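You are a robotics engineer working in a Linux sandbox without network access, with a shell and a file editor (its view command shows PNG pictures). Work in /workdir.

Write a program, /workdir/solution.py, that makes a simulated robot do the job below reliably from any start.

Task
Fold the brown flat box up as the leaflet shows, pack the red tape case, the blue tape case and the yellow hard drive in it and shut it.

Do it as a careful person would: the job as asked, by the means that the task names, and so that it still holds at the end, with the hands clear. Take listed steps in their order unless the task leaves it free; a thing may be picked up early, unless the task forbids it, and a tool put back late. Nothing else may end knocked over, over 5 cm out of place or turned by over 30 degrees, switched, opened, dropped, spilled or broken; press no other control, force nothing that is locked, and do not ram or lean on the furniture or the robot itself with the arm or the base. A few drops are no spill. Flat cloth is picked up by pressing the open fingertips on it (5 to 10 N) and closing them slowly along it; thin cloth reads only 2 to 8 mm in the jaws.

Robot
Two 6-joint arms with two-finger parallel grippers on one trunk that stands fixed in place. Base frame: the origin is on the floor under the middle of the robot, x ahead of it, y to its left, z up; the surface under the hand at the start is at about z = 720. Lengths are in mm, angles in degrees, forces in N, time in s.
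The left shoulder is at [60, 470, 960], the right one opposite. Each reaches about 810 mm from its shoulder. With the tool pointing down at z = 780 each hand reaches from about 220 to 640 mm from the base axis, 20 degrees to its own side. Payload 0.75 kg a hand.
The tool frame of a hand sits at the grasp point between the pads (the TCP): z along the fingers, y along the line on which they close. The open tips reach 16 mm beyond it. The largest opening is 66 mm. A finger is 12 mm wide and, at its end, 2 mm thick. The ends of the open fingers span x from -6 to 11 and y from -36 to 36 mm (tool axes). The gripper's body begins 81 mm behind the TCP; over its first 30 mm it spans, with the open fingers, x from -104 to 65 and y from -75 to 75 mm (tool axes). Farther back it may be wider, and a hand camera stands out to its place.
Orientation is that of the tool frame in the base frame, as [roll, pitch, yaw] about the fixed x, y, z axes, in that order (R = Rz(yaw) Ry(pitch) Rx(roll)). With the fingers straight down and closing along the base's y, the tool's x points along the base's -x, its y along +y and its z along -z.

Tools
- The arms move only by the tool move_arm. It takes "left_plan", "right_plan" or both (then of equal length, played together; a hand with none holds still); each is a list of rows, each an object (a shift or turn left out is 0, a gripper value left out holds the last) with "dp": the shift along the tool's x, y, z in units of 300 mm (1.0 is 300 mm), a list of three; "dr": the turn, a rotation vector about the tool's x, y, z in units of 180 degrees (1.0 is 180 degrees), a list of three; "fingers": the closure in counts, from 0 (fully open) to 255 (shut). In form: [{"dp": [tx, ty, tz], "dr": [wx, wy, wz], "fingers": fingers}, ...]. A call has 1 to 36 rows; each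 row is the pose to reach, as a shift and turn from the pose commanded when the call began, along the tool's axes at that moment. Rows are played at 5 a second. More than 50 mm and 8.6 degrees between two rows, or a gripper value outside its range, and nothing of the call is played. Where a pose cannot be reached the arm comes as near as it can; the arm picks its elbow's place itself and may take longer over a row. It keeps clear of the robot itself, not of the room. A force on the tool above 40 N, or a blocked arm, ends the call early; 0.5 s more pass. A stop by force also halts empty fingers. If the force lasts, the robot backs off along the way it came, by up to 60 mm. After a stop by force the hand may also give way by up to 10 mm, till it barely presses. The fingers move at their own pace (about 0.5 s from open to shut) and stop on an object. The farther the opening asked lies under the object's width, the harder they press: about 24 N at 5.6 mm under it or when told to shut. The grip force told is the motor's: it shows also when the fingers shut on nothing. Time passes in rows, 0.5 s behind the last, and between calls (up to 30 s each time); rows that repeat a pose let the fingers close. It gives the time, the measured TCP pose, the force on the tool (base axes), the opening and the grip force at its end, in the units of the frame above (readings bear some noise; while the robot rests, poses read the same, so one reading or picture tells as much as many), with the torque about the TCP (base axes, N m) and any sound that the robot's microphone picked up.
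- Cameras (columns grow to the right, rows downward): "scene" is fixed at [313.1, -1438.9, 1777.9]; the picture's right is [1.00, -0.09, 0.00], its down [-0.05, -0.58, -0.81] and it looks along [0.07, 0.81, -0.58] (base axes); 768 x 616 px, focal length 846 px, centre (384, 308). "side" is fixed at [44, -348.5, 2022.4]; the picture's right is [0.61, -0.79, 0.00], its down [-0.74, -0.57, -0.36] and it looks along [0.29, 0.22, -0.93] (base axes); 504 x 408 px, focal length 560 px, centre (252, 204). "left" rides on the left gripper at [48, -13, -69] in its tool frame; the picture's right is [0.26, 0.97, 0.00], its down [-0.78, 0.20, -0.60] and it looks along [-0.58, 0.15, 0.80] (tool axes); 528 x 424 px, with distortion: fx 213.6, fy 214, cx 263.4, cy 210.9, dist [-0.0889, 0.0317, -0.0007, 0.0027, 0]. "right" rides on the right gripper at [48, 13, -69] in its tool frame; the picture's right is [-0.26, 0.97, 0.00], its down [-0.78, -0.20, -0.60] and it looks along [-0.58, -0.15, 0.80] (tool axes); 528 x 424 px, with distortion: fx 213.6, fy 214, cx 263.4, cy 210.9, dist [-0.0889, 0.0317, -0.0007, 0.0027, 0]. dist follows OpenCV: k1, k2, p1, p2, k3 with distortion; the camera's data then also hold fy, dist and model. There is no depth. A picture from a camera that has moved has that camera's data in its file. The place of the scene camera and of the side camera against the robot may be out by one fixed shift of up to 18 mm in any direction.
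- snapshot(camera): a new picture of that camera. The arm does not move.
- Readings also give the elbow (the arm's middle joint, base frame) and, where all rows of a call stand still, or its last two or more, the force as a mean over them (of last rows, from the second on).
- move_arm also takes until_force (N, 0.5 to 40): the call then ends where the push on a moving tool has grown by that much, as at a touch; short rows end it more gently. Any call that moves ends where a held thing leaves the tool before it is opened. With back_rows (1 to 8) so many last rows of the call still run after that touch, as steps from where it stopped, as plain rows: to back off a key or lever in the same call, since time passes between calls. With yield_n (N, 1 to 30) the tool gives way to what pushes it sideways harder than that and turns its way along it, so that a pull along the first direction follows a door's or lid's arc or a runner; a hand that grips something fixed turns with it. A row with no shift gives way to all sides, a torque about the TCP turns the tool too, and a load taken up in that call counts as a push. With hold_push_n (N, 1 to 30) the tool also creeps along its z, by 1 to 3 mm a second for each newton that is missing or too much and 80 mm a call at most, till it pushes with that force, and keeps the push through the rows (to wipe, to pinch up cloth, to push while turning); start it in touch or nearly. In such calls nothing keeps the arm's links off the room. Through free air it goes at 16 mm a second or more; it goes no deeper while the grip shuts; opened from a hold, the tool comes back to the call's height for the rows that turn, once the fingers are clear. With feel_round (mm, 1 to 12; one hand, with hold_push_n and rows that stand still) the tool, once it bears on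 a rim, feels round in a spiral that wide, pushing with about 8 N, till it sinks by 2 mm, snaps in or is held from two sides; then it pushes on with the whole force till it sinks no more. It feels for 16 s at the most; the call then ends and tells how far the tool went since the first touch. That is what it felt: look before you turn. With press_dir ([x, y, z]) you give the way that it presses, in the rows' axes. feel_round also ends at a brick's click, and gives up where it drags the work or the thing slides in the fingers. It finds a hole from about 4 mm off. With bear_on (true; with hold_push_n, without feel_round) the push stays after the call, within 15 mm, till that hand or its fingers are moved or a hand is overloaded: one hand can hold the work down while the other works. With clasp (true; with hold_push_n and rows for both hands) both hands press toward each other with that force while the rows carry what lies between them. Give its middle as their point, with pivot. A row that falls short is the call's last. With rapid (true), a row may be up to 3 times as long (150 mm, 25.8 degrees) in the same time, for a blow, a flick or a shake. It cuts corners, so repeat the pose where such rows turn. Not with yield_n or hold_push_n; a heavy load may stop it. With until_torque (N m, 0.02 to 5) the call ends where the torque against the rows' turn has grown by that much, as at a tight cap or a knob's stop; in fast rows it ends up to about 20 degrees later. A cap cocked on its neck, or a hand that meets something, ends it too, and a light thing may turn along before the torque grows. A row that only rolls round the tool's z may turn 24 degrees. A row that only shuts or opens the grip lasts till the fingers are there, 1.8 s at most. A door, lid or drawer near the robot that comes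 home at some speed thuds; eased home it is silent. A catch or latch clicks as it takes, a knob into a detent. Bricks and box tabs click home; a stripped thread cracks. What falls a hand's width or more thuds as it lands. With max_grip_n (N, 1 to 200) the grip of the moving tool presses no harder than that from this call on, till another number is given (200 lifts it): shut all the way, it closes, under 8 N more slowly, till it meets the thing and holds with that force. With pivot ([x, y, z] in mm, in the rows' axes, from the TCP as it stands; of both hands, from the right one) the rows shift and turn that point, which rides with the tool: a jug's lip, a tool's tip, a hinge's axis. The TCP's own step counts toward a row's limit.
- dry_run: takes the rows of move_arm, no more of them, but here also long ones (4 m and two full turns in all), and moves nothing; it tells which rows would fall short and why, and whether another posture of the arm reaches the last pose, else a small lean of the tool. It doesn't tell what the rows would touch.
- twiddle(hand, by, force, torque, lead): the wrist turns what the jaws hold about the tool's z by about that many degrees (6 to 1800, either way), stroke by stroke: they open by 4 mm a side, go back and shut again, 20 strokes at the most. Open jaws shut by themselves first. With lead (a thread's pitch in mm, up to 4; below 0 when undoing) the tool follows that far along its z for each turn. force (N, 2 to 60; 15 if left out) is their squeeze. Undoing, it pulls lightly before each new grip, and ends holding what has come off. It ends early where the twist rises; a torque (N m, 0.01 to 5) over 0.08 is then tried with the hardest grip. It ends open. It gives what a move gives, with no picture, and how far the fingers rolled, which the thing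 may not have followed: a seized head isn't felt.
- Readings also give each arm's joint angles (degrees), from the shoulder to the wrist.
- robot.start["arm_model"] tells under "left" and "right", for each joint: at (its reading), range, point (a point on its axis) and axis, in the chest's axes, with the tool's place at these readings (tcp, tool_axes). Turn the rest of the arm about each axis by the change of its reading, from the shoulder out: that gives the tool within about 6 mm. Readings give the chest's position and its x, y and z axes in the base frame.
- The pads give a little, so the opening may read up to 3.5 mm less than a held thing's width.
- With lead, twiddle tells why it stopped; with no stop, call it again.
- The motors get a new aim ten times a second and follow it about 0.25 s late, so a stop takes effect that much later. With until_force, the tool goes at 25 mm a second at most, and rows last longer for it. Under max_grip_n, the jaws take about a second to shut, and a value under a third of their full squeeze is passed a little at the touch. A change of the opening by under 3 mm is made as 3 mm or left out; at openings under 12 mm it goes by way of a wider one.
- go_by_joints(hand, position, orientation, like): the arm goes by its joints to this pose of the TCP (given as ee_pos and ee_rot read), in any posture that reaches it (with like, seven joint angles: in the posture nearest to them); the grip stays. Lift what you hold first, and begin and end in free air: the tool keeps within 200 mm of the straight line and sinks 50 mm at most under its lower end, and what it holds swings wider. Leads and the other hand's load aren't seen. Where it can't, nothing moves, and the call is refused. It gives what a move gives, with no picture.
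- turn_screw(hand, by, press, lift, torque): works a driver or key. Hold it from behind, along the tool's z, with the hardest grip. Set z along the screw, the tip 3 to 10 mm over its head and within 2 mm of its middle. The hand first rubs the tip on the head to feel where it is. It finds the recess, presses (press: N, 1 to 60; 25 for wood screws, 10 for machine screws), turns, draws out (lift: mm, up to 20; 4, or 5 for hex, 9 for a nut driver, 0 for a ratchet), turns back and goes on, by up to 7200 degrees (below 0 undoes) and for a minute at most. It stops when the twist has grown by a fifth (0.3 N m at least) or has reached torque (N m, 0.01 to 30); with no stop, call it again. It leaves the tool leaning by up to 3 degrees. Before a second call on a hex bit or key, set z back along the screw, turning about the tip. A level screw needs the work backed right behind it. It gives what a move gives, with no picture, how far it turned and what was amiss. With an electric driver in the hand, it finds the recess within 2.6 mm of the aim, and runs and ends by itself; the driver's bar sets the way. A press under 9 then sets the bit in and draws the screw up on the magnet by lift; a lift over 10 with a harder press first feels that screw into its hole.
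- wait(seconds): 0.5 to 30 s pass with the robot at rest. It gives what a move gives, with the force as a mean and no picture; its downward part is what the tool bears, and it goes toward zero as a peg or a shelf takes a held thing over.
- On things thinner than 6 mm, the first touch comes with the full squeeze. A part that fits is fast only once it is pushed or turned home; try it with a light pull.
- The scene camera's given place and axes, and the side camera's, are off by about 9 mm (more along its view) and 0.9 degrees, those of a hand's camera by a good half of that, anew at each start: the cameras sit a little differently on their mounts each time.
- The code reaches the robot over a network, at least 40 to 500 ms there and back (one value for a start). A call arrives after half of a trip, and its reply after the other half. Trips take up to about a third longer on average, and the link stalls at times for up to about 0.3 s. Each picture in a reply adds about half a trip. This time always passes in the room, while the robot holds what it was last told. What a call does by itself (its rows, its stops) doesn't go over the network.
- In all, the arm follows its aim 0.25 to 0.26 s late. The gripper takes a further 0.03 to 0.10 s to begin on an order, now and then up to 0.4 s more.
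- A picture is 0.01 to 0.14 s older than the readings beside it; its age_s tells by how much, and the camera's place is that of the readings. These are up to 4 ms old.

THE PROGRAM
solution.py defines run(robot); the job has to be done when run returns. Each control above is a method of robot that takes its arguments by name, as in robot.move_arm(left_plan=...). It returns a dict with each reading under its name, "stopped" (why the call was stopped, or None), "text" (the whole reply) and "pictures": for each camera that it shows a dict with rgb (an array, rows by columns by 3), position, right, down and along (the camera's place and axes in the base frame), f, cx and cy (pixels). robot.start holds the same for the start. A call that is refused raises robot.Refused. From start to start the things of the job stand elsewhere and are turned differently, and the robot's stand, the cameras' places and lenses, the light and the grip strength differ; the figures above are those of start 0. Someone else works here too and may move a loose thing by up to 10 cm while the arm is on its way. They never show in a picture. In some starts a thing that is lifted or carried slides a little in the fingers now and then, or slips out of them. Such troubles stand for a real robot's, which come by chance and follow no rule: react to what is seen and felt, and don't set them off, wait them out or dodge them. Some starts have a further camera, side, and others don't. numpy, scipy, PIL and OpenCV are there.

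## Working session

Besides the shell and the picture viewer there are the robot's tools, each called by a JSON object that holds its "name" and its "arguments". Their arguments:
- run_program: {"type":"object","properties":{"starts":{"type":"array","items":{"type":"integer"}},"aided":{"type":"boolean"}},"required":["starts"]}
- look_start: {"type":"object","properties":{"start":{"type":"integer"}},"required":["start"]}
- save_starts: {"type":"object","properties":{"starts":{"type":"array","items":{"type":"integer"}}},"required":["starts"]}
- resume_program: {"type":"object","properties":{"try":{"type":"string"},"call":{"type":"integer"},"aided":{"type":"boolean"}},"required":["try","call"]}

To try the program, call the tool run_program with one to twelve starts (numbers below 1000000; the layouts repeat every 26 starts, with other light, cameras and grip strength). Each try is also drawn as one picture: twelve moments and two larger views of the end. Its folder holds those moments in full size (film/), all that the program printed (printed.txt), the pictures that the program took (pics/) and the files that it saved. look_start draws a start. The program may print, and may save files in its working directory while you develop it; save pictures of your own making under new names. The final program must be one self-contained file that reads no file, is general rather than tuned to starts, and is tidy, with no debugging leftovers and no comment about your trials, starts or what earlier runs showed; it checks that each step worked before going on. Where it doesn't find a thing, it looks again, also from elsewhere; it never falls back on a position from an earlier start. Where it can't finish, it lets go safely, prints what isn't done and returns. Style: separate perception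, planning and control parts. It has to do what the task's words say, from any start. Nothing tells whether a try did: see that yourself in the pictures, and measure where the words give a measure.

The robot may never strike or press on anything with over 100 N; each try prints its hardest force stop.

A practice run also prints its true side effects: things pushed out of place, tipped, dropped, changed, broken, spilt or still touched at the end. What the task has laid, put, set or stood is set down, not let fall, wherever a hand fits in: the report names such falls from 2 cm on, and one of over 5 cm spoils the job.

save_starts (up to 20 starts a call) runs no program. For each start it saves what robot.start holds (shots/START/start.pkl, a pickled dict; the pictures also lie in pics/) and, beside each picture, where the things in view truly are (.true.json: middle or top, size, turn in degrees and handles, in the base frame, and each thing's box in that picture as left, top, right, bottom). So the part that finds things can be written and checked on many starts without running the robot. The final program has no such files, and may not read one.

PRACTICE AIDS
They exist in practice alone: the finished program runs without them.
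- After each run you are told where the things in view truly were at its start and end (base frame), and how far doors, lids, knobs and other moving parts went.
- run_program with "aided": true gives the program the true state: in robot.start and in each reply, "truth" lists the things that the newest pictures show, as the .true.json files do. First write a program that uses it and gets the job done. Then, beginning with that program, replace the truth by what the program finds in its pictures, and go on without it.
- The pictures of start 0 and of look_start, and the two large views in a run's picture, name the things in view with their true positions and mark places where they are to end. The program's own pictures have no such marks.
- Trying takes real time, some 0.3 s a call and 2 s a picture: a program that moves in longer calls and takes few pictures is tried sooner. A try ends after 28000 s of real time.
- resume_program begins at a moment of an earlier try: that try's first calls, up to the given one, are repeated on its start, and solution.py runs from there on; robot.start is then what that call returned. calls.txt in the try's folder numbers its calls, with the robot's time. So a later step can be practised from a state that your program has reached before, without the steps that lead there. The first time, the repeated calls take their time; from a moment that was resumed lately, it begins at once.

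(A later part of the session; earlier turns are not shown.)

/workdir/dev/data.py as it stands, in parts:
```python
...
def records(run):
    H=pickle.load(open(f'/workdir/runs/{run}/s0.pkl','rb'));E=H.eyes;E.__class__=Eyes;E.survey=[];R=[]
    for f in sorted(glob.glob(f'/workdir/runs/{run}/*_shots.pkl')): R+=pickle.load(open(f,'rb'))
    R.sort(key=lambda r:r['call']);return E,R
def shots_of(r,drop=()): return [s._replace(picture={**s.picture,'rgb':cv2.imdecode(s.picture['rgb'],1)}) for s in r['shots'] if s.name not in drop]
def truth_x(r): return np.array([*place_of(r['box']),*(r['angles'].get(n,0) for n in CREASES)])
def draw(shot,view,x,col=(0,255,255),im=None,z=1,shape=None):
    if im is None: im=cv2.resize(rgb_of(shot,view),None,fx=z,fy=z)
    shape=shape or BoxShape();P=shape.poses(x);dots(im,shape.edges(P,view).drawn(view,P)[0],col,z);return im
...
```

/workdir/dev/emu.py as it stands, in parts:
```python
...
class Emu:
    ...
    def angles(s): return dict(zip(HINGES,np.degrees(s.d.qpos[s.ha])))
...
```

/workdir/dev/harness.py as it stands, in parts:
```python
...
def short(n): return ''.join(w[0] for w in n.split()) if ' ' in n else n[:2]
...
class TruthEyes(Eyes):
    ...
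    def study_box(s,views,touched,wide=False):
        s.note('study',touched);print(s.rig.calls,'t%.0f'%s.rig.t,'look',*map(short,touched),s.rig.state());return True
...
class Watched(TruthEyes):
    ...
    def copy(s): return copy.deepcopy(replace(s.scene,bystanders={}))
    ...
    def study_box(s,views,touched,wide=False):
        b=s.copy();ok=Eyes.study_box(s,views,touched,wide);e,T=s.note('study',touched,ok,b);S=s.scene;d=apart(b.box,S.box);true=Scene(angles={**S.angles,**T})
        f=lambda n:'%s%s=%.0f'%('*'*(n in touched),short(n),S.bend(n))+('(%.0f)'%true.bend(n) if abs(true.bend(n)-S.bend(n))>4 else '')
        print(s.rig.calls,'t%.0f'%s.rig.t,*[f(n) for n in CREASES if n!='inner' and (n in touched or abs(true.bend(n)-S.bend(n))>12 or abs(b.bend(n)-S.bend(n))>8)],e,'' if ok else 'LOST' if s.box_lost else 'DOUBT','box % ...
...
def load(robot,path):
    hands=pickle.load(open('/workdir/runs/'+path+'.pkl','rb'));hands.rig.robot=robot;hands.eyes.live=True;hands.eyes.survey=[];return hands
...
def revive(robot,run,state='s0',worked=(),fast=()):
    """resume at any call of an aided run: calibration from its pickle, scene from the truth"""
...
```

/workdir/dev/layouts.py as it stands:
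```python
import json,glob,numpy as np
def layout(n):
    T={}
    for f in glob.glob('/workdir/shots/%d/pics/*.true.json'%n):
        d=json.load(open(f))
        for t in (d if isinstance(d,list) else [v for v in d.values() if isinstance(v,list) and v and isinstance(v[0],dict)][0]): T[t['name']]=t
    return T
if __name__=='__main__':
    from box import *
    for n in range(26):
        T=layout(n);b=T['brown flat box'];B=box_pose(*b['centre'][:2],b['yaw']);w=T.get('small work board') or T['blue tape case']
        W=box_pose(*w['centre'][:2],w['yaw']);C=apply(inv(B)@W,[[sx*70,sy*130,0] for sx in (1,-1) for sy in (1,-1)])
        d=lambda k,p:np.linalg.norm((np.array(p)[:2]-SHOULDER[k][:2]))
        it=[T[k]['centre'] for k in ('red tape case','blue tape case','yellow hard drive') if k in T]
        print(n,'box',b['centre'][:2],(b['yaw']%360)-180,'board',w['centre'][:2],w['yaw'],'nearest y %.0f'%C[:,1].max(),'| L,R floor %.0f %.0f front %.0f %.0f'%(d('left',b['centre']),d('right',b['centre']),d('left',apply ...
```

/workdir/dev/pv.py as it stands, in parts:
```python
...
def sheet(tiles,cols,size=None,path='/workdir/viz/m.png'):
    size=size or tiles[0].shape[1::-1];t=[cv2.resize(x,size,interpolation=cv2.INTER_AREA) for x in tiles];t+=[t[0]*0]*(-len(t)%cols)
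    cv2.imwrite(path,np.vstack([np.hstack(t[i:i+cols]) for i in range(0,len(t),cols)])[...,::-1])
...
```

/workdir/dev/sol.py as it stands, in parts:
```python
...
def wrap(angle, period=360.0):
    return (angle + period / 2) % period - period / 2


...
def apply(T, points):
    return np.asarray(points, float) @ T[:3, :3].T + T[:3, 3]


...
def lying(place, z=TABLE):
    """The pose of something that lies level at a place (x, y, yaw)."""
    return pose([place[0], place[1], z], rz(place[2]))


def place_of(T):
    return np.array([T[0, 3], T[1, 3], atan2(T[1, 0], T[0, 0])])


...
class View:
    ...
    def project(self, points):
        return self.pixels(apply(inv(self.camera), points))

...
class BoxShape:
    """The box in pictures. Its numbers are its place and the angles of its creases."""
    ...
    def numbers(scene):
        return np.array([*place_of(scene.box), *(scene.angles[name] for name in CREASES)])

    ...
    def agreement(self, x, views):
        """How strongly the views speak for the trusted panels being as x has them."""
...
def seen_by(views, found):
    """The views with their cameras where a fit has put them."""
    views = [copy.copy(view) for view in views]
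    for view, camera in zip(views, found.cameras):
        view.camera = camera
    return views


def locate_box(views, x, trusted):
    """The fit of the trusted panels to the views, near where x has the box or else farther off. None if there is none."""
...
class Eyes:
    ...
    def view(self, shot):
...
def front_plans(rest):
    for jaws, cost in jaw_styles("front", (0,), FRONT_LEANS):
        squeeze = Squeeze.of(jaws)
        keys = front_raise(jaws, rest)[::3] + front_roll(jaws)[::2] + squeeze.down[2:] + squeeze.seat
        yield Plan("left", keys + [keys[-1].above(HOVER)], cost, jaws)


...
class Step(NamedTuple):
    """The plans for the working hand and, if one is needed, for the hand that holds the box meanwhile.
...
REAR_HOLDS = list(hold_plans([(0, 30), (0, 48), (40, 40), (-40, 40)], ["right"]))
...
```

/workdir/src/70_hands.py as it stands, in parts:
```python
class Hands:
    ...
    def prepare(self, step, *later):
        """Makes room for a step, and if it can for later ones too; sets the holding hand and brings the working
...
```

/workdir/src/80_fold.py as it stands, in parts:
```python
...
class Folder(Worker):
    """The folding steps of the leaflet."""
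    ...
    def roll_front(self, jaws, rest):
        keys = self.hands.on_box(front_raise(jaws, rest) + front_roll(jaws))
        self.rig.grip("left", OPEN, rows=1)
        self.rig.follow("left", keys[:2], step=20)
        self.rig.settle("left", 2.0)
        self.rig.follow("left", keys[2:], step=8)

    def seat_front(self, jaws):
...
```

```bash
cd /workdir; for s in 45 39 50 51; do dev/show.sh 069 $s | awk '/done turn/{f=1;next} /done lock/{f=0} f' | sed 's/ *$//; s/  */ /g; s/TEXT //; s/ t[0-9]\+ / /; s/ERR\[[^]]*\]/E/g' | tr '\n' '|' | cut -c1-1200; echo; echo; done; cat dev/show.sh
```

```text
285 *to=9|306 *to=17 [ 381. -213. 169.]|322 *to=29|337 *to=41(48)|355 *to=70(75)|359 item yel [ 5 -296 12 -82]|364 item blu [ -92 -335 12 -82]|lift the front wall: no hand can get at the work|372 t744|388 t770|408 *fr=17(30) *to=78(61) ls=86(80)|423 stopped in row 21 (left hand): the held thing left the tool|443 heard: click, click|450 *fr=88 *to=181|


261 *to=9|282 *to=16|298 *to=31 [ 392. -141. -174.]|308 stopped in row 3 (right hand): the held thing left the tool|316 *to=45(50)|333 *to=66(72)|349 t728|369 *fr=23 *to=63(58)|377 stopped in row 21 (left hand): the held thing left the tool|401 heard: click, click|405 *fr=101(89) *to=155(179) rs=88 rfe=70(90) lfe=80(90)|425 *fr=87 *to=182 E|


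262 rs=84|283 *to=5 [ 373. -145. -177.]|303 *to=13|320 *to=25(30) [ 372. -160. -176.]|335 *to=35(40)|351 *to=44(50)|366 *to=65(71)|382 t709|402 *fr=29 *to=53(58) rs=77 ls=88(81)|417 heard: click, click|424 *fr=89 *to=179 rs=70(90)|


285 *to=10|303 *to=20|314 stopped in row 1 (right hand): the held thing left the tool|322 *to=30(35) [ 373. -204. 177.]|338 *to=38(44)|353 *to=45(50)|371 *to=66(71) rbe=83(78)|387 t733|407 *fr=26 *to=64(59) rs=76(80)|425 heard: click, click|429 *fr=90 *to=179 rs=88 rfe=72(90) lfe=95(90)|


#!/bin/bash
# show.sh run n [from-pattern] [width]
echo "#### $1 $2"; grep -v '^ *$' /workdir/runs/$1_start$2/printed.txt | grep -v '^survey' | sed 's/; the commanded pose is now the measured one//; s/ look / /; s/ box \[/ [/; s/(the readings are from after the stop)//; s/a move ended early: //; s/the force on the tool passed its limit at/FORCE/' | sed -n "/${3:-.}/,\$p" | cut -c1-${4:-150} | uniq
```

```bash
cd /workdir; grep -h -i "heard" runs/*/printed.txt | sed 's/^TEXT [0-9]* //' | cut -c1-80 | sort | uniq -c | sort -rn | head; cat dev/t9.py | head -50; cat dev/pv.py | head -30; ls -d runs/0[56]*/s0.pkl | cut -d/ -f2 | tr '\n' ' '
```

```text
     19 heard: click, click
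      1 heard: thud
      1     a=rig.true_angles();print('   ',tag,[a[k] for k in ('front','top','inner')],
      1     F.close_front();print(rig.true_angles(),rig.heard)
"""sequential replay of perception"""
from data import *
def replay(a):
    run,drop=a;E,R=records(run);S=E.scene;out=[];bias=place_of(S.box)-place_of(R[0]['box']);bias[2]=wrap(bias[2]);prev=None;S.worked=set();S.fast=set();E.last_angles=np.zeros(len(CREASES))
    for r in R:
        if prev:
            S.box=r['scene'].box@inv(prev['after'].box if 'after' in prev else prev['box'])@S.box
            for n in CREASES:
                if abs(r['scene'].angles[n]-(prev['after'].angles if 'after' in prev else prev['angles']).get(n,0))>1e-6: S.angles[n]=r['scene'].angles[n]
        prev=r;arg=r['arg'] if r['kind']=='study' else ()
        if run<'059':
            if arg and 'side' in arg[0] and S.angles[arg[0]]>85: S.angles.update({e:-25. for e in EARS if PANELS[e].parent==arg[0]})
            if len(arg)==3 and 'front' in arg: S.angles.update(LOCKED if r['angles']['front']>80 else SPRUNG)
            if arg==('top',): S.angles['top']-=S.angles['inner']
        if r['angles'].get('front',0)>80 and 'front' not in arg and not S.fast: S.fast.update(LOCKED);S.angles.update(LOCKED)
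        if r['angles'].get('tuck',0)>45 and 'tuck' not in arg: S.fast.update(['tuck','left wing','right wing'])
        if arg==('lid','tuck'): S.angles.update(r['angles']);continue
        if r['kind']=='item': continue
        t=time.process_time();views=[E.view(s) for s in shots_of(r,drop)];E.lead=0;before=BoxShape.numbers(S)
        ok=E.check_box(views) if r['kind']=='check' else E.study_box(views,r['arg']);f=E.found
        err=BoxShape.numbers(S)-truth_x(r);err[:3]=wrap(err[:3]-bias);err[4]+=err[5];err[5]=0
        out.append(dict(run=run[:3]+'/'+run[9:],call=r['call'],kind=r['kind'],arg=r['arg'] or (),ok=ok,err=err,true=truth_x(r),before=before,lead=E.lead,found=f and (f.found,f.sought),spread=f and f.spread,t=time.process_time()-t,views=''.join(v.name[:2] for v in views)))
        if not ok or np.abs(err[:3]).max()>8 or np.abs(err[3:]).max()>20:
            S.box=lying(place_of(r['box'])+bias);S.angles.update(r['angles']);E.last_angles=truth_x(r)[3:]
    return out
def line(o):
    e=o['err'];an=' '.join('%s%s=%.0f%+.0f'%('*'*(n in o['arg']),short(n),o['true'][3+i],e[3+i]) for i,n in enumerate(CREASES) if n in o['arg'] or abs(e[3+i])>10 and o['kind']=='study')
    return '%s %d %s %s %s %s %s lead %.0f %s'%(o['run'],o['call'],o['kind'][0],'ok' if o['ok'] else 'NO',o['views'],e[:3],o['found'],o['lead'],an)
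if __name__=='__main__':
    drop=('side',)*('-' in sys.argv);runs=[a for a in sys.argv[1:] if a!='-'] or RUNS
    res=sum(mp.Pool(2).map(replay,[(r,drop) for r in runs]),[]);pickle.dump(res,open('/tmp/t9.pkl','wb'))
    for kind in ('check','study'):
        O=[o for o in res if o['kind']==kind];G=[o for o in O if o['ok']];print(kind,len(O),'ok',len(G),'cpu %.1f'%np.mean([o['t'] for o in O]),'pose p50/p95',*np.percentile(np.abs([o['err'][:3] for o in G]),[50,95],axis=0))
    for i,n in enumerate(CREASES):
        e=np.array([o['err'][3+i] for o in res if o['ok'] and n in o['arg']]);print('%s %.1f+-%.1f'%(short(n),np.median(e),e.std()) if len(e) else '',end='; ')
    print()
    for o in [o for o in res if not o['ok'] or np.abs(o['err'][:3]).max()>4.5 or o['kind']=='study' and (np.abs(o['err'][3:]).max()>16 or any(abs(o['err'][3+CREASES.index(n)])>7 for n in o['arg']))][:70]: print(line(o))
"""perception dev helpers"""
from harness import *
from layouts import layout
class FakeRobot:
    def __init__(s,start): s.start=start
def start_eyes(n):
    d=pickle.load(open(f'/workdir/shots/{n}/start.pkl','rb'));rig=Rig(FakeRobot(d));return Eyes(rig,Scene(),d)
def rgb_of(shot,view):
    p=shot.picture;lens=lambda fx,fy:np.array([[fx,0,view.centre[0]],[0,fy,view.centre[1]],[0,0,1]])
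    im=cv2.undistort(p['rgb'],lens(p['f'],p.get('fy',p['f'])),np.array(p.get('dist',np.zeros(5))),None,lens(view.focal,view.focal)).astype('f4')
    im[...,1]+=35*(1-view.known);return np.clip(im,0,255).astype('u1')
def dots(im,uv,col,z=1,r=1):
    for u in uv:
        if abs(u).max()<5000: cv2.circle(im,tuple(int(v) for v in ((u+.5)*z-.5)*16),r*16,col,-1,cv2.LINE_AA,4)
def block(im,view,b,col,z=1):
    c=b.corners
    for i,j in itertools.combinations(range(8),2):
        if bin(i^j).count('1')==1:
            P=np.linspace(c[i],c[j],30);P=P[apply(inv(view.camera),P)[:,2]>10];dots(im,view.project(P),col,z)
def sheet(tiles,cols,size=None,path='/workdir/viz/m.png'):
    size=size or tiles[0].shape[1::-1];t=[cv2.resize(x,size,interpolation=cv2.INTER_AREA) for x in tiles];t+=[t[0]*0]*(-len(t)%cols)
    cv2.imwrite(path,np.vstack([np.hstack(t[i:i+cols]) for i in range(0,len(t),cols)])[...,::-1])
def label(im,t): cv2.putText(im,str(t),(4,22),0,.7,(0,255,255),2);return im
050_start0 050_start1 057_start5 058_start0 058_start1 058_start13 058_start14 058_start22 058_start9 059_start1 059_start3 059_start5 059_start6 059_start7 059_start8 061_start0 061_start13 061_start19 061_start2 061_start22 061_start9 069_start28 069_start39 069_start40 069_start45 069_start50 069_start51 
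```

```bash
cd /workdir/dev; export OMP_NUM_THREADS=1 OPENBLAS_NUM_THREADS=1; cat > t18.py <<'E'
"""collect the front-step study records"""
from data import *
runs=['057_start5']+['058_start%d'%n for n in (0,9,22)]+['061_start%d'%n for n in (0,13,19,2,22,9)]+['069_start%d'%n for n in (28,39,40,45,50,51)]
out=[]
for run in runs:
    E,R=records(run);keep=[]
    for r in R:
        a=r['angles']
        if r['kind']=='study' and a.get('front',0)>6 and a.get('right wing',0)<5 and a.get('left wing',0)<5: keep.append(r)
    out.append((run,E,keep))
    print(run,' '.join('%d%s:%d/%d/%d'%(r['call'],'*'*len(r['arg']),*[r['angles'][n] for n in ('front','top','inner')]) for r in keep))
pickle.dump(out,open('/tmp/front.pkl','wb'))
E
python3 t18.py; ls -la /tmp/front.pkl
```

```text
057_start5 379**:30/63/0 401***:89/80/98 420:89/80/98
058_start0 396**:27/63/0 419***:49/72/36 436***:34/72/36 454:34/72/36 479***:89/80/98 497:89/80/98 512*:89/80/98
058_start9 406**:27/64/1 429***:89/81/97 447:89/81/97
058_start22 404**:28/61/0 427***:89/83/95 445:89/83/95
061_start0 414**:28/57/0 437***:51/71/37 457***:51/71/38 475:50/71/38 509:51/54/55 526:51/54/55 553***:89/80/98 571:89/81/98
061_start13 381**:27/59/0 404***:32/72/1 422***:13/72/1 429***:13/72/1 433:13/72/1 436:13/72/1 439:13/72/1
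061_start19 
061_start2 
061_start22 381**:28/57/0 404***:49/71/40 421***:29/71/40 440:28/71/40 468***:89/70/107 484***:89/81/97 502:89/81/97
061_start9 453**:25/59/0 483***:89/70/105 498***:89/81/97 517:89/81/97
069_start28 404**:27/60/0 441:89/70/107 471:50/63/57 501:50/65/57 531:49/66/56 561:49/66/56 577:49/66/56 604:49/65/57 662:51/48/64
069_start39 369**:26/58/0 405***:89/82/96 425***:89/86/92 443:89/86/92
069_start40 431**:24/60/0 463:37/71/2 493:37/71/2 518***:13/68/2 525***:13/68/2 529:13/68/2 544:13/68/2 571***:89/82/96 589:89/82/96
069_start45 408**:29/61/0 450***:89/79/99 468:89/79/99
069_start50 402**:29/57/0 424***:89/80/98 443:89/80/98
069_start51 407**:28/58/0 429***:89/81/97 447:89/81/97
-rw-r--r-- 1 agent agent 120655984 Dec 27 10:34 /tmp/front.pkl
```

```bash
cd /workdir/dev; export OMP_NUM_THREADS=1 OPENBLAS_NUM_THREADS=1; cat > t19.py <<'E'
"""front landscapes"""
from data import *
D=pickle.load(open('/tmp/front.pkl','rb'))
I=[3+CREASES.index(n) for n in ('front','top','inner')]
def one(a):
    k,j=a;run,E,R=D[k];r=R[j];E.scene.bystanders=E.scene.bystanders
    views=[E.view(s) for s in shots_of(r)];x=truth_x(r);bias=place_of(E.scene.box)-place_of(records_first[k]);x[:3]+=wrap(bias)
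    f=locate_box(views,x,[n for n in NAMES if n not in ('front','top','inner')]) or locate_box(views,x,NAMES)
    if not f: return '%s %d lost'%(run,r['call'])
    views=seen_by(views,f);x[:3]=f.x[:3];sh=BoxShape()
    def sc(a):
        y=x.copy();y[I]=a;return sh.agreement(y,views)
    t=time.process_time();true=x[I].copy();G=[(fr,70,i) for fr in np.arange(5,93,3.) for i in range(0,112,12) if i<70 or fr>80]+[(fr,80,98) for fr in (86,89,92)];s=np.array([sc(g) for g in G]);o=np.argsort(-s)
    far=[i for i in o if abs(G[i][0]-true[0])>14 or abs(G[i][1]+G[i][2]-true[1]-true[2])>30][0]
    return '%s %d %s true %s %.0f | best %s %.0f | far %s %.0f'%(run[:3]+run[9:],r['call'],''.join(v.name[:2] for v in views),true.round().astype(int),sc(true),np.array(G[o[0]],int),s[o[0]],np.array(G[far],int),s[far])
records_first=[records(run)[1][0]['box'] for run,_,_ in D]
J=[(k,j) for k,(run,E,R) in enumerate(D) for j,r in enumerate(R) if len(r['arg'])!=2 and (run>'069' or r['angles']['front']<80 or len(r['arg'])==3 and run>'061')]
for l in mp.Pool(2).map(one,J): print(l)
E
time python3 t19.py
```

```text
0580 419 lescsi true [49 72 37] 110 | best [50 70 36] 111 | far [92 80 98] 90
0580 436 lescsi true [34 72 36] 146 | best [35 70 36] 146 | far [35 70  0] 129
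0580 454 riscsi true [34 72 36] 233 | best [ 83  70 108] 264 | far [ 83  70 108] 264
0610 437 lescsi true [52 71 37] 113 | best [53 70 36] 110 | far [68 70  0] 91
0610 457 lescsi true [51 71 39] 107 | best [50 70 36] 116 | far [68 70 12] 94
0610 475 riscsi true [51 71 39] 254 | best [53 70 36] 257 | far [65 70  0] 220
0610 509 leriscsi true [52 54 55] 302 | best [56 70 36] 346 | far [92 80 98] 341
0610 526 riscsi true [51 54 55] 232 | best [50 70 36] 217 | far [65 70  0] 183
0610 553 leriscsi true [89 81 98] 183 | best [ 89  70 108] 180 | far [89 70 60] 121
06113 404 lescsi true [33 73  1] 79 | best [56 70  0] 101 | far [56 70  0] 101
06113 422 lescsi true [13 72  1] 104 | best [20 70  0] 98 | far [ 5 70 36] 93
06113 429 riscsi true [13 72  1] 277 | best [11 70  0] 276 | far [14 70 36] 254
06113 433 riscsi true [13 72  1] 283 | best [11 70  0] 286 | far [14 70 48] 279
06113 436 riscsi true [13 72  1] 284 | best [11 70  0] 290 | far [11 70 48] 283
06113 439 riscsi true [13 72  1] 282 | best [11 70  0] 286 | far [11 70 48] 279
06122 404 lescsi true [50 71 40] 164 | best [50 70 48] 158 | far [65 70  0] 131
06122 421 lescsi true [30 71 40] 174 | best [32 70 48] 170 | far [23 70  0] 157
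06122 440 riscsi true [28 71 40] 330 | best [35 70 36] 365 | far [56 70  0] 322
06122 468 lescsi true [ 90  70 108] 148 | best [89 80 98] 145 | far [89 70 60] 123
06122 484 lescsi true [89 82 97] 163 | best [89 80 98] 159 | far [89 70 72] 131
0619 483 lescsi true [ 89  70 106] 203 | best [89 80 98] 204 | far [92 70 72] 154
0619 498 lescsi true [89 81 98] 212 | best [ 89  70 108] 210 | far [89 70 72] 163
06928 441 leriscsi true [ 90  70 108] 382 | best [ 92  70 108] 385 | far [92 70 72] 326
06928 471 leriscsi true [51 64 57] 309 | best [56 70 48] 340 | far [65 70 24] 284
06928 501 leriscsi true [51 65 57] 305 | best [56 70 48] 342 | far [56 70 12] 270
06928 531 leriscsi true [50 66 57] 295 | best [56 70 48] 305 | far [59 70  0] 251
06928 561 leriscsi true [49 66 56] 303 | best [59 70 36] 304 | far [59 70  0] 259
06928 577 leriscsi true [49 66 56] 185 | best [47 70 48] 196 | far [35 70 48] 125
06928 604 riscsi true [49 66 57] 252 | best [50 70 48] 254 | far [71 70 12] 184
06928 662 riscsi true [51 48 64] 254 | best [44 70 48] 260 | far [92 80 98] 232
06939 405 lescsi true [89 82 96] 99 | best [89 80 98] 101 | far [89 70 72] 70
06939 425 lescsi true [89 86 92] 71 | best [ 89  70 108] 89 | far [89 70 72] 72
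06939 443 riscsi true [89 86 92] 266 | best [ 86  70 108] 274 | far [92 70 72] 224
06940 463 riscsi true [38 71  3] 243 | best [56 70  0] 270 | far [56 70  0] 270
06940 493 riscsi true [38 71  3] 224 | best [59 70  0] 250 | far [59 70  0] 250
06940 518 lescsi true [13 68  2] 112 | best [14 70  0] 113 | far [20 70 36] 102
06940 525 riscsi true [13 68  2] 214 | best [14 70  0] 214 | far [20 70 60] 200
06940 529 riscsi true [13 68  2] 216 | best [14 70  0] 219 | far [14 70 60] 206
06940 544 leriscsi true [13 68  2] 171 | best [ 5 70  0] 180 | far [14 70 36] 172
06940 571 lescsi true [89 83 96] 98 | best [ 89  70 108] 101 | far [89 70 72] 70
06940 589 riscsi true [89 83 96] 346 | best [86 80 98] 345 | far [86 70 36] 286
06945 450 lescsi true [89 80 99] 130 | best [ 89  70 108] 143 | far [89 70 72] 131
06945 468 riscsi true [89 80 99] 304 | best [ 89  70 108] 316 | far [89 70 72] 279
06950 424 lescsi true [89 81 98] 112 | best [89 80 98] 107 | far [92 70 36] 80
06950 443 riscsi true [89 81 98] 288 | best [89 80 98] 273 | far [92 70 72] 235
06951 429 lescsi true [89 81 98] 100 | best [ 89  70 108] 111 | far [89 70 72] 93
06951 447 riscsi true [89 82 98] 384 | best [92 80 98] 390 | far [92 70 72] 348
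real	0m54.171s
user	1m28.035s
sys	0m1.054s
```

```bash
cd /workdir; cat > solution.py <<'E'
import sys; sys.path.insert(0,'/workdir/dev')
from harness import *
@guard
def run(robot):
    hands=revive(robot,'069_start40','s2');rig=hands.rig;F=Folder(hands);S=hands.scene
    S.angles.update(front=25.,top=63.,inner=0.)
    plan=hands.prepare(Step(list(front_plans(25)),REAR_HOLDS));rig.verbose=70;rig.other=True;rig.chunk=5
    print(plan.style.flip,plan.style.lean)
    F.roll_front(plan.style,25);rig.chunk=0;F.seat_front(plan.style)
E
```

```text
(no output)
```

{"name": "resume_program", "arguments": {"try": "069_start40", "call": 431, "aided": true}}

```text
start 40: the program ran to its end; ended at 849 s after 30 calls; force stops 1, the hardest at 40 N; side effects: masters is still touched; masters front is still touched; masters inner is still touched; picture: runs/070_start40/film.png
truly, at the start (base frame, mm): brown flat box middle [405.0, -250.0, 721.0], turned 150.0 degrees; red tape case middle [459.0, 49.0, 740.0], turned -118.0 degrees; brown flat box inside top [404.0, -251.0, 723.0], turned 150.0 degrees; blue tape case middle [384.0, 89.0, 740.0], turned -118.0 degrees; yellow hard drive middle [309.0, 129.0, 740.0], turned -118.0 degrees; small work board middle [384.0, 89.0, 726.0], turned -118.0 degrees; brown flat box right side middle [299.0, -188.0, 721.0], turned to 0.0 degrees (shut 90.0, open 0.0); brown flat box right front ear middle [349.0, -101.0, 721.0], turned to -0.0 degrees (shut 90.0, open 0.0); brown flat box right back ear middle [250.0, -272.0, 721.0], turned to 0.0 degrees (shut 90.0, open 0.0); brown flat box front wall middle [454.0, -165.0, 721.0], turned to -0.0 degrees (shut 90.0, open 0.0); brown flat box wall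 top middle [467.0, -144.0, 721.0], turned to -0.0 degrees (shut 90.0, open 0.0); brown flat box inner wall middle [479.0, -123.0, 721.0], turned to 0.0 degrees (shut 90.0, open 0.0); brown flat box back wall middle [355.0, -335.0, 721.0], turned to -0.0 degrees (shut 90.0, open 0.0); brown flat box right lid wing middle [209.0, -361.0, 721.0], turned to 0.0 degrees (shut 90.0, open 0.0); brown flat box left side middle [511.0, -312.0, 721.0], turned to 0.0 degrees (shut 90.0, open 0.0); brown flat box lid middle [309.0, -415.0, 721.0], turned to 0.0 degrees (shut 90.0, open 0.0)
truly, at the end (base frame, mm): brown flat box middle [331.0, -172.0, 721.0], turned 141.0 degrees; red tape case middle [459.0, 49.0, 740.0], turned -118.0 degrees; brown flat box inside top [330.0, -173.0, 723.0], turned 141.0 degrees; blue tape case middle [384.0, 89.0, 740.0], turned -118.0 degrees; yellow hard drive middle [309.0, 129.0, 740.0], turned -118.0 degrees; brown flat box front wall middle [389.0, -100.0, 736.0], turned to 43.6 degrees (shut 90.0, open 0.0); brown flat box wall top middle [397.0, -91.0, 753.0], turned to 105.5 degrees (shut 90.0, open 0.0); brown flat box inner wall middle [383.0, -108.0, 764.0], turned to 4.7 degrees (shut 90.0, open 0.0); brown flat box back wall middle [269.0, -248.0, 721.0], turned to 0.1 degrees (shut 90.0, open 0.0); brown flat box right front ear middle [320.0, -67.0, 743.0], turned to 87.0 degrees (shut 90.0, open 0.0); brown flat box left front ear middle [436.0, -161.0, 743.0], turned to 86.8 degrees (shut 90.0, open 0.0); brown flat box left back ear middle [341.0, -283.0, 743.0], turned to 75.6 degrees (shut 90.0, open 0.0); brown flat box right back ear middle [222.0, -184.0, 743.0], turned to 79.1 degrees (shut 90.0, open 0.0);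 brown flat box left side middle [410.0, -236.0, 743.0], turned to 90.3 degrees (shut 90.0, open 0.0); brown flat box right side middle [252.0, -108.0, 743.0], turned to 90.5 degrees (shut 90.0, open 0.0); brown flat box lid middle [211.0, -321.0, 722.0], turned to -0.1 degrees (shut 90.0, open 0.0)
truly, parts that move: brown flat box right side turns from 90 (shut) to 0 (open) degrees: 0 at the start, 0 to 158.6 on the way, 90.5 at the end; brown flat box right front ear turns from 90 (shut) to 0 (open) degrees: -0 at the start, -72 to 147 on the way, 87 at the end; brown flat box right back ear turns from 90 (shut) to 0 (open) degrees: 0 at the start, -72 to 140.3 on the way, 79.1 at the end; brown flat box front wall turns from 90 (shut) to 0 (open) degrees: -0 at the start, -0.4 to 73.7 on the way, 43.6 at the end; brown flat box wall top turns from 90 (shut) to 0 (open) degrees: -0 at the start, -0.2 to 118.8 on the way, 105.5 at the end; brown flat box inner wall turns from 90 (shut) to 0 (open) degrees: 0 at the start, -1.3 to 14.4 on the way, 4.7 at the end; brown flat box back wall turns from 90 (shut) to 0 (open) degrees: -0 at the start, -0.6 to 0.3 on the way, 0.1 at the end; brown flat box right lid wing turns from 90 (shut) to 0 (open) degrees: 0 at the start, 0 to 0.1 on the way, 0.1 at the end
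```

```bash
cd /workdir; dev/show.sh 070 40 . 170
```

```text
#### 070 40
revived B332,-169,142 fr=23 to=60 rs=78 rfe=70 rbe=79 ls=82 lfe=74 lbe=76
1 -34
17 l4 [0 -131 30][0 -76 66] F[5 -1 2] g66/0 o[0 30 6]F[0 -6 15] 
18 l1 [-2 -132 30][-2 -76 66] F[-5 1 -4] g66/0 o[0 30 6]F[0 -6 15] 
19 l1 [1 -135 30][1 -79 66] F[-3 2 -4] g66/0 o[0 30 6]F[0 -5 17] 
20 l1 [0 -134 32][0 -79 68] F[0 0 -3] g66/0 o[0 30 6]F[0 -5 15] 
21 l5 [-3 -112 20][-3 -56 56] F[5 -4 3] g66/1 o[-1 30 6]F[0 -5 16] fr=31
22 l5 [-2 -88 31][-2 -45 81] F[-3 -6 4] g66/1 o[0 30 6]F[0 -2 20] fr=74 rs=76 rfe=84 ls=79 lfe=85
23 l5 [0 -93 18][-1 -57 46] F[-2 -8 2] g46/8 o[0 30 6]F[-1 3 23] B331,-171,141 fr=47 to=109 in=6 rs=90 rfe=89 ls=90 lfe=89
24 l5 [0 -93 19][-2 -50 30] F[1 -7 6] g45/30 o[0 30 6]F[0 3 23] fr=57 to=100 in=14 rfe=143 lfe=142
25 l1 [0 -94 19][-2 -51 26] F[1 -8 5] g44/29 o[0 30 6]F[0 1 23] rfe=147 lfe=147
26 l7 [-1 -99 17][-2 -57 16] F[11 -6 19] g42/29 o[-1 30 5]F[-2 4 22] rfe=121 lfe=121
TEXT 27 stopped in row 1 (left hand): FORCE 40 N 
27 l1 [-1 -106 9][-3 -70 9] F[1 -1 2] g36/33 o[0 30 6]F[-1 3 5] fr=43 to=106 in=5 rfe=87 lfe=87
Traceback (most recent call last):
  File "/workdir/dev/harness.py", line 128, in run
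    try: main(robot)
         ~~~~^^^^^^^
  File "solution.py", line 9, in run
    F.roll_front(plan.style,25);rig.chunk=0;F.seat_front(plan.style)
                                            ~~~~~~~~~~~~^^^^^^^^^^^^
  File "/workdir/dev/sol.py", line 2689, in seat_front
    rig.settle(side, 2.5)
    ~~~~~~~~~~^^^^^^^^^^^
  File "/workdir/dev/sol.py", line 2169, in settle
    self.play([{side: Row(tool_pose(side, arm.corrected_command()), arm.wanted_gap)}])
    ~~~~~~~~~^^^^^^^^^^^^^^^^^^^^^^^^^^^^^^^^^^^^^^^^^^^^^^^^^^^^^^^^^^^^^^^^^^^^^^^^^
  File "/workdir/dev/harness.py", line 29, in play
    if not s.chunk or all(apply(r.command,TIP)[2]>TABLE+s.verbose+30 for r in rows[-1].values()): return super().play(rows,**o)
                                                                                                         ~~~~~~~~~~~~^^^^^^^^^^
  File "/workdir/dev/sol.py", line 2181, in play
    raise Mishap(f"{stop}")
sol.Mishap: stopped in row 1 (left hand): FORCE 40 N 
```

```bash
cd /workdir; ls -d runs/06[2-8]*; for r in runs/06[2-8]*; do grep -l "click" $r/printed.txt; done; 
```

```text
runs/062_start22
runs/063_start22
runs/064_start22
runs/065_start22
runs/066_start22
runs/067_start22
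runs/068_start0
runs/062_start22/printed.txt
runs/063_start22/printed.txt
runs/064_start22/printed.txt
runs/067_start22/printed.txt
runs/068_start0/printed.txt
```

```bash
cd /workdir; dev/show.sh 067 22 . 150 | tail -22;  dev/show.sh 068 0 . 150 | tail -22; cat src/20_arms.py | sed -n 1,75p
```

```text
#### 067 22
revived B353,-94,-178 fr=27 to=58 rs=79 rfe=70 rbe=76 ls=76 lfe=69 lbe=72
17 l4 [0 -133 30][0 -78 66] F[2 -3 3] g66/0 o[-3 49 5]F[-4 -4 16] 
18 l21 [-1 -78 21][-1 -42 27] F[3 -6 8] g36/0 o[-3 50 5]F[-3 -3 18] fr=91 to=99 in=24 rs=90 rfe=90 ls=90 lfe=90
TEXT 19 stopped in row 7 (left hand): the held thing left the tool
19 l7 [-2 -78 15][-1 -54 15] F[4 -6 -1] g24/6 o[-3 49 6]F[1 4 6] in=56
22 l1 [-1 -78 13][-1 -54 13] F[5 -9 15] g24/6 o[-3 49 5]F[-3 -3 16] 
23 l1 [-2 -78 11][-2 -55 11] F[1 -3 22] g23/28 o[-3 49 5]F[-3 -3 16] in=59
24 l1 [-2 -78 11][-2 -56 11] F[-1 -1 21] g22/28 o[-3 49 5]F[-4 -2 16] 
25 l7 [-1 -78 11][-1 -58 13] F[-3 16 -3] g20/32 o[-3 50 5]F[-1 -8 14] B347,-91,-177 to=93 in=67
26 l6 [-2 -78 13][-1 -65 15] F[0 11 3] g13/33 o[-3 50 5]F[-1 -6 15] to=74 in=98
27 l6 [-2 -78 13][-2 -68 14] F[0 11 0] g10/33 o[-3 50 5]F[0 -6 17] to=70 in=109
TEXT 28 heard: click, click
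28 l5 [-2 -78 12][-2 -69 11] F[8 -15 24] g8/27 o[-3 50 5]F[-2 -5 15] to=86 in=95
29 l3 [-3 -78 9][-3 -69 8] F[4 -6 19] g9/13 o[-3 50 5]F[-1 -5 17] 
30 l2 [-3 -78 13][-3 -69 12] F[6 -15 -3] g9/12 o[-3 50 6]F[3 3 24] B349,-94,-178 tilt1 
31 l2 [-4 -83 17][-4 -53 16] F[0 0 -2] g30/0 o[-3 50 5]F[-2 -1 19] 
#### 068 0
revived B362,-130,154 fr=27 to=57 rs=81 rfe=72 rbe=76 ls=80 lfe=71 lbe=70
17 l4 [-1 -133 31][-1 -78 68] F[4 -1 2] g66/0 o[-2 30 3]F[-1 -3 18] 
18 l1 [-1 -130 31][-1 -75 68] F[-4 2 -2] g66/0 o[-2 30 3]F[-2 -3 19] 
19 l1 [1 -131 32][1 -77 69] F[-5 1 -3] g66/0 o[-2 30 3]F[-1 -3 18] 
20 l21 [3 -78 19][3 -42 25] F[5 -4 6] g37/2 o[-2 30 3]F[-1 -1 20] fr=89 to=98 in=31 rs=90 rfe=90 ls=90 lfe=90 lbe=73
21 l7 [6 -77 5][6 -52 5] F[7 -2 13] g26/8 o[-2 30 3]F[-2 -2 18] in=58
22 l1 [6 -77 5][6 -52 5] F[8 -1 6] g25/8 o[-2 30 3]F[-1 0 20] 
23 l1 [5 -78 6][5 -52 6] F[13 -5 -4] g25/7 o[-2 30 3]F[-2 0 23] 
24 l1 [1 -78 7][1 -52 7] F[5 3 -4] g25/4 o[-2 30 3]F[0 0 21] 
25 l7 [1 -77 6][1 -58 8] F[-3 11 -5] g20/21 o[-2 31 4]F[0 -6 17] B360,-127,154 to=84 in=80
26 l6 [1 -77 7][2 -66 8] F[-7 13 -3] g12/21 o[-2 31 4]F[1 -5 18] to=70 in=106
27 l6 [1 -77 7][1 -67 8] F[-3 11 -1] g11/19 o[-2 31 4]F[1 -6 17] 
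28 l5 [0 -77 6][0 -69 5] F[12 -5 19] g9/24 o[-2 32 3]F[0 -4 17] to=77 in=104
29 l3 [0 -78 6][0 -69 5] F[11 -4 17] g9/12 o[-2 32 3]F[1 -4 18] 
30 l2 [0 -77 7][0 -69 6] F[8 -7 -8] g9/12 o[-2 32 4]F[0 1 25] 
TEXT 31 heard: click, click
31 l2 [-4 -84 15][-4 -54 14] F[0 0 -2] g30/0 o[-2 32 4]F[0 -3 20] to=82 in=97
# ======================================================================================================
# Models: the arms
# ======================================================================================================

SIDES = ("left", "right")
OTHER = {"left": "right", "right": "left"}
MIRROR = {"left": -1.0, "right": 1.0}
SHOULDER = {side: np.array([60.0, -470.0 * MIRROR[side], 960.0]) for side in SIDES}
UPPER_ARM = np.array([60.0, 0.0, 300.0])
FOREARM, HAND = 300.0, 199.8
JOINT_RANGE = np.array([[-175, 175], [-104, 70], [2, 178], [-175, 175], [-105, 126], [-175, 175]], float)
STAND = Block(pose([-30, 0, 800]), np.array([212.0, 660.0, 32.0]))
OPEN = 66.0
TIP = np.array([2.5, 0.0, 16.0])        # midway between the fingertips, in the tool frame
DOWN = np.diag([-1.0, 1.0, -1.0])


def chain(side, q):
    """Elbow, wrist and the tool's orientation at these joint angles, or at several sets of them."""
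    q, m = np.moveaxis(q, -1, 0), MIRROR[side]
    R = rz(m * q[0]) @ ry(q[1])
    elbow = SHOULDER[side] + R @ UPPER_ARM
    R = R @ ry(q[2])
    return elbow, elbow + R[..., 2] * FOREARM, R @ rz(m * q[3]) @ ry(q[4]) @ rz(m * q[5])


def tool_pose(side, q):
    _, wrist, R = chain(side, q)
    return pose(wrist + R[:, 2] * HAND, R)


def solve_joints(side, T):
    """Joint angles for one tool pose or many, with the elbow up; NaN for those out of reach."""
    m = MIRROR[side]
    x, y, z = np.moveaxis(T[..., :3, 3] - T[..., :3, 2] * HAND - SHOULDER[side], -1, 0)
    upper, crook = np.linalg.norm(UPPER_ARM), atan2(UPPER_ARM[0], UPPER_ARM[2])
    c = (x * x + y * y + z * z - upper ** 2 - FOREARM ** 2) / (2 * upper * FOREARM)
    bend = np.degrees(np.arccos(np.where(np.abs(c) <= 1, c, np.nan)))
    q1, q3 = atan2(y, x), bend + crook
    q2 = atan2(np.hypot(x, y), z) - atan2(FOREARM * sin(bend), upper + FOREARM * c) - crook
    M = np.moveaxis(ry(-q2 - q3) @ rz(-q1) @ T[..., :3, :3], (-2, -1), (0, 1))
    q4, q5, q6 = atan2(M[1, 2], M[0, 2]), atan2(np.hypot(M[0, 2], M[1, 2]), M[2, 2]), atan2(M[2, 1], -M[2, 0])
    return np.stack([m * q1, q2, q3, m * q4, q5, m * q6], -1)


def flipped(q):
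    """The other posture of the wrist that gives the same tool pose."""
    return wrap(q * [1, 1, 1, 1, -1, 1] + [0, 0, 0, 180, 0, 180])


def joints_for(side, T, near=None):
    """Joint angles for a tool pose, with the wrist nearest to 'near'; None out of reach."""
    q = solve_joints(side, T)
    if np.isnan(q).any():
        return None
    return q if near is None else near + min((wrap(q - near), wrap(flipped(q) - near)), key=lambda step: np.abs(step).sum())


def jacobian(side, q, point):
    """How far a point of the tool moves for a degree of each joint."""
    here = apply(tool_pose(side, q), point)
    return np.array([apply(tool_pose(side, q + step), point) - here for step in np.eye(6) * 1e-3]).T * 1e3


def tips_at(point, R):
    """The tool pose that has the middle between its fingertips at this point."""
    return pose(np.asarray(point, float) - R @ TIP, R)


def finger_outline(back):
    """Extent of a finger so far behind its tip: from and to along x, inner and outer face along y."""
    depths = [0, 66, 72, 88]
    return (np.interp(back, depths, [-3.5, -27, -19, -19]), np.interp(back, depths, [8.5, 29, 19, 19]),
            0.078 * back, min(1.6 + 0.42 * back, 26.0))
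```

```bash
cd /workdir/dev; export OMP_NUM_THREADS=1 OPENBLAS_NUM_THREADS=1; cat > t20.py <<'E'
from data import *
D=pickle.load(open('/tmp/front.pkl','rb'));I=[3+CREASES.index(n) for n in ('front','top','inner')];tiles=[]
for run,call,alt in (('061_start13',404,(56,70,0)),('069_start40',463,(56,70,0))):
    _,E,R=[d for d in D if d[0]==run][0];r=[r for r in R if r['call']==call][0];shots=shots_of(r);views=[E.view(s) for s in shots];x=truth_x(r)
    x[:3]+=wrap(place_of(E.scene.box)-place_of(records(run)[1][0]['box']));f=locate_box(views,x,[n for n in NAMES if n not in ('front','top','inner')]);views=seen_by(views,f);x[:3]=f.x[:3];y=x.copy();y[I]=alt;sh=BoxShape(['front','top','inner'])
    print([(v.name,round(BoxShape().agreement(x,[v])),round(BoxShape().agreement(y,[v]))) for v in views])
    for s,v in zip(shots,views):
        z=2 if v.name in SIDES else 4;im=draw(s,v,x,(0,255,0),z=z,shape=sh);im=draw(s,v,y,(255,0,255),im=im,z=z,shape=sh);c=(v.project(apply(lying(x[:3]),[0,-90,30]))*z).astype(int)
        im=np.pad(im,((300,300),(300,300),(0,0)));tiles.append(im[c[1]+100:c[1]+500,c[0]+60:c[0]+540])
sheet(tiles,3)
E
python3 t20.py; sed -n '/^def view_plans/,/^def [a-z_]*(/p' ../src/55_choice.py | head -60
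```

```text
[('left', 32, 55), ('scene', 21, 25), ('side', 26, 21)]
[('right', 132, 145), ('scene', 74, 74), ('side', 38, 51)]
def view_plans(scene, target, creases, shunned):
    """Looks at a point of the box. The cheap ones show how some creases are bent, and keep away from some points."""
    poses = panel_poses(scene.angles)
    for plan in look_plans(target):
        sight, cost = np.linspace(plan.style, target, 12)[:-2], plan.cost
        for name in creases:
            across = np.cross(plan.style - target, poses[name][:3, :3] @ [*PANELS[name].axis, 0])
            cost += 8 * max(0.9 - abs(unit(across) @ poses[name][:3, 2]), 0) / len(creases)
        if len(shunned):
            cost += max(60 - cdist(sight, apply(inv(scene.box), shunned)).min(), 0) / 5
        yield plan._replace(cost=cost)


def survey_choices(scene, side, count):
```

View /workdir/viz/m.png

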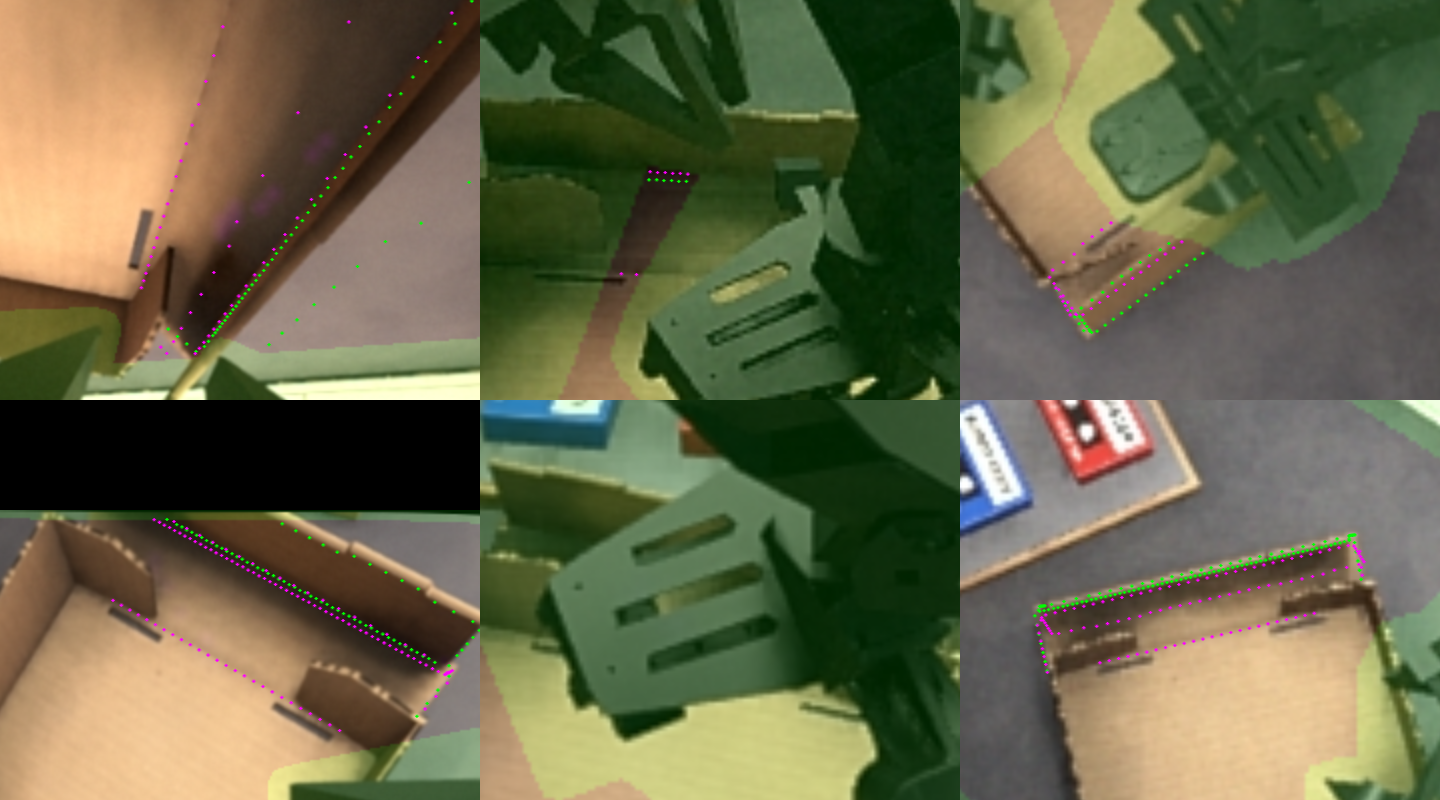

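```bash
cd /workdir/dev; export OMP_NUM_THREADS=1 OPENBLAS_NUM_THREADS=1; cat > t21.py <<'E'
"""replay of each recorded study from the scene as it was expected (errors of the scene before are put right)"""
from data import *
FR=('front','top','inner')
def replay(run):
    E,R=records(run);by=E.scene.bystanders;out=[];prev=None;bias=wrap(place_of(E.scene.box)-place_of(R[0]['box']));last=None
    for r in R:
        if r['kind']=='study' and (not ONLY or r['angles'].get('front',0)>6 and r['angles'].get('right wing',0)<5):
            arg=r['arg'];S=E.scene=copy.deepcopy(r['scene']);S.bystanders=by;again=prev is not None and prev['kind']=='study' and not prev['ok'] and prev['arg']==arg
            if not again:
                if last:
                    for n in CREASES:
                        if abs(S.angles[n]-last['after'].angles[n])<1e-6 and abs(S.angles[n]-last['angles'].get(n,0))>15 and n not in S.fast: S.angles[n]=last['angles'].get(n,0)
                    E.last_angles=np.array([last['angles'].get(n,0) for n in CREASES])
                if not arg and 6<r['angles'].get('front',0) and not S.fast and r['angles']['top']>62: arg=FR
                t=time.process_time();views=[E.view(s) for s in shots_of(r)];ok=E.study_box(views,arg)
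                err=BoxShape.numbers(S)-truth_x(r);err[:3]=wrap(err[:3]-bias);err[4]+=err[5];err[5]=0;true=truth_x(r);true[4]+=true[5]
                out.append(dict(run=run[:3]+'/'+run[9:],call=r['call'],arg=arg,ok=ok,err=err,true=true,t=time.process_time()-t,views=''.join(v.name[:2] for v in views)))
        if r['kind']=='study': last=r
        prev=r
    return out
def line(o):
    e=o['err'];return '%s %d %s%s %s'%(o['run'],o['call'],'' if o['ok'] else 'NO ',o['views'],' '.join('%s%s=%.0f%+.0f'%('*'*(n in o['arg']),short(n),o['true'][3+i],e[3+i]) for i,n in enumerate(CREASES) if abs(e[3+i])>(7 if n in o['arg'] else 14)))
ONLY='front' in sys.argv
if __name__=='__main__':
    runs=[a for a in sys.argv[1:] if 'start' in a] or ['061_start%d'%n for n in (0,13,22,9)]+['069_start%d'%n for n in (28,39,40,45,50,51)]
    res=sum(mp.Pool(2).map(replay,runs,1),[]);print(len(res),'ok',sum(o['ok'] for o in res),'cpu %.1f'%np.mean([o['t'] for o in res]))
    for i,n in enumerate(CREASES):
        e=np.array([o['err'][3+i] for o in res if o['ok'] and n in o['arg']]);print('%s %.1f+-%.1f'%(short(n),np.median(e),e.std()) if len(e) else '',end='; ')
    bad=[o for o in res if np.abs(o['err'][3:]).max()>14 or any(abs(o['err'][3+CREASES.index(n)])>9 for n in o['arg'])];print('\nbad',len(bad),'gross touched',sum(o['ok'] and any(abs(o['err'][3+CREASES.index(n)])>12 for n in o['arg']) for o in res))
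    if 'v' in sys.argv: print(' | '.join(map(line,bad)))
E
time python3 t21.py v
```

```text
351 ok 341 cpu 0.7
fr 0.2+-12.4; to -1.5+-18.9; in 0.0+-0.0; ba 0.2+-1.1; li -0.7+-2.4; tu 0.6+-15.3; rs -1.7+-1.1; rfe 0.8+-0.5; rbe -1.1+-2.3; rw -1.6+-1.9; ls -2.1+-2.8; lfe -1.0+-3.0; lbe -0.4+-1.4; lw -0.2+-2.8; 
bad 30 gross touched 14
061/0 437 lescsi rfe=87-15 | 061/0 526 riscsi rfe=87+14 | 061/0 1008 NO riscsi *tu=84-31 | 061/13 404 NO lescsi *fr=33+23 *to=74-10 | 061/13 436 riscsi *to=73+44 | 061/13 439 riscsi *to=73+44 | 061/22 404 lescsi rfe=87-17 lfe=84-15 | 061/22 840 NO leriscsi *tu=84-17 | 061/9 483 lescsi rfe=90-17 | 061/9 893 riscsi *tu=84-50 | 069/28 255 NO riscsi *lfe=72+10 | 069/28 471 leriscsi *fr=51+52 *to=121+49 rfe=88+23 lfe=88+14 | 069/28 604 riscsi rfe=88+24 | 069/39 405 lescsi *fr=89+12 *to=179-24 rfe=90-19 | 069/39 836 leriscsi *tu=84-16 | 069/40 136 riscsi lfe=-36+37 | 069/40 463 riscsi *fr=38+41 *to=74+107 | 069/40 493 riscsi *fr=38+44 *to=74+105 | 069/40 529 riscsi *to=70+74 | 069/40 544 NO leriscsi *to=70+120 | 069/40 933 riscsi *tu=82-53 | 069/45 408 lescsi *fr=30-12 *to=61+17 | 069/45 877 riscsi *tu=84-22 rbe=89-18 | 069/50 175 NO riscsi *rbe=77-9 | 069/50 244 leriscsi rs=88-19 | 069/50 424 lescsi rs=90-20 | 069/50 811 leriscsi *tu=84-20 | 069/51 137 riscsi lfe=-42+42 | 069/51 429 lescsi rfe=90-18 | 069/51 811 leriscsi *tu=84-23
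real	1m59.260s
user	3m50.389s
sys	0m1.093s
```

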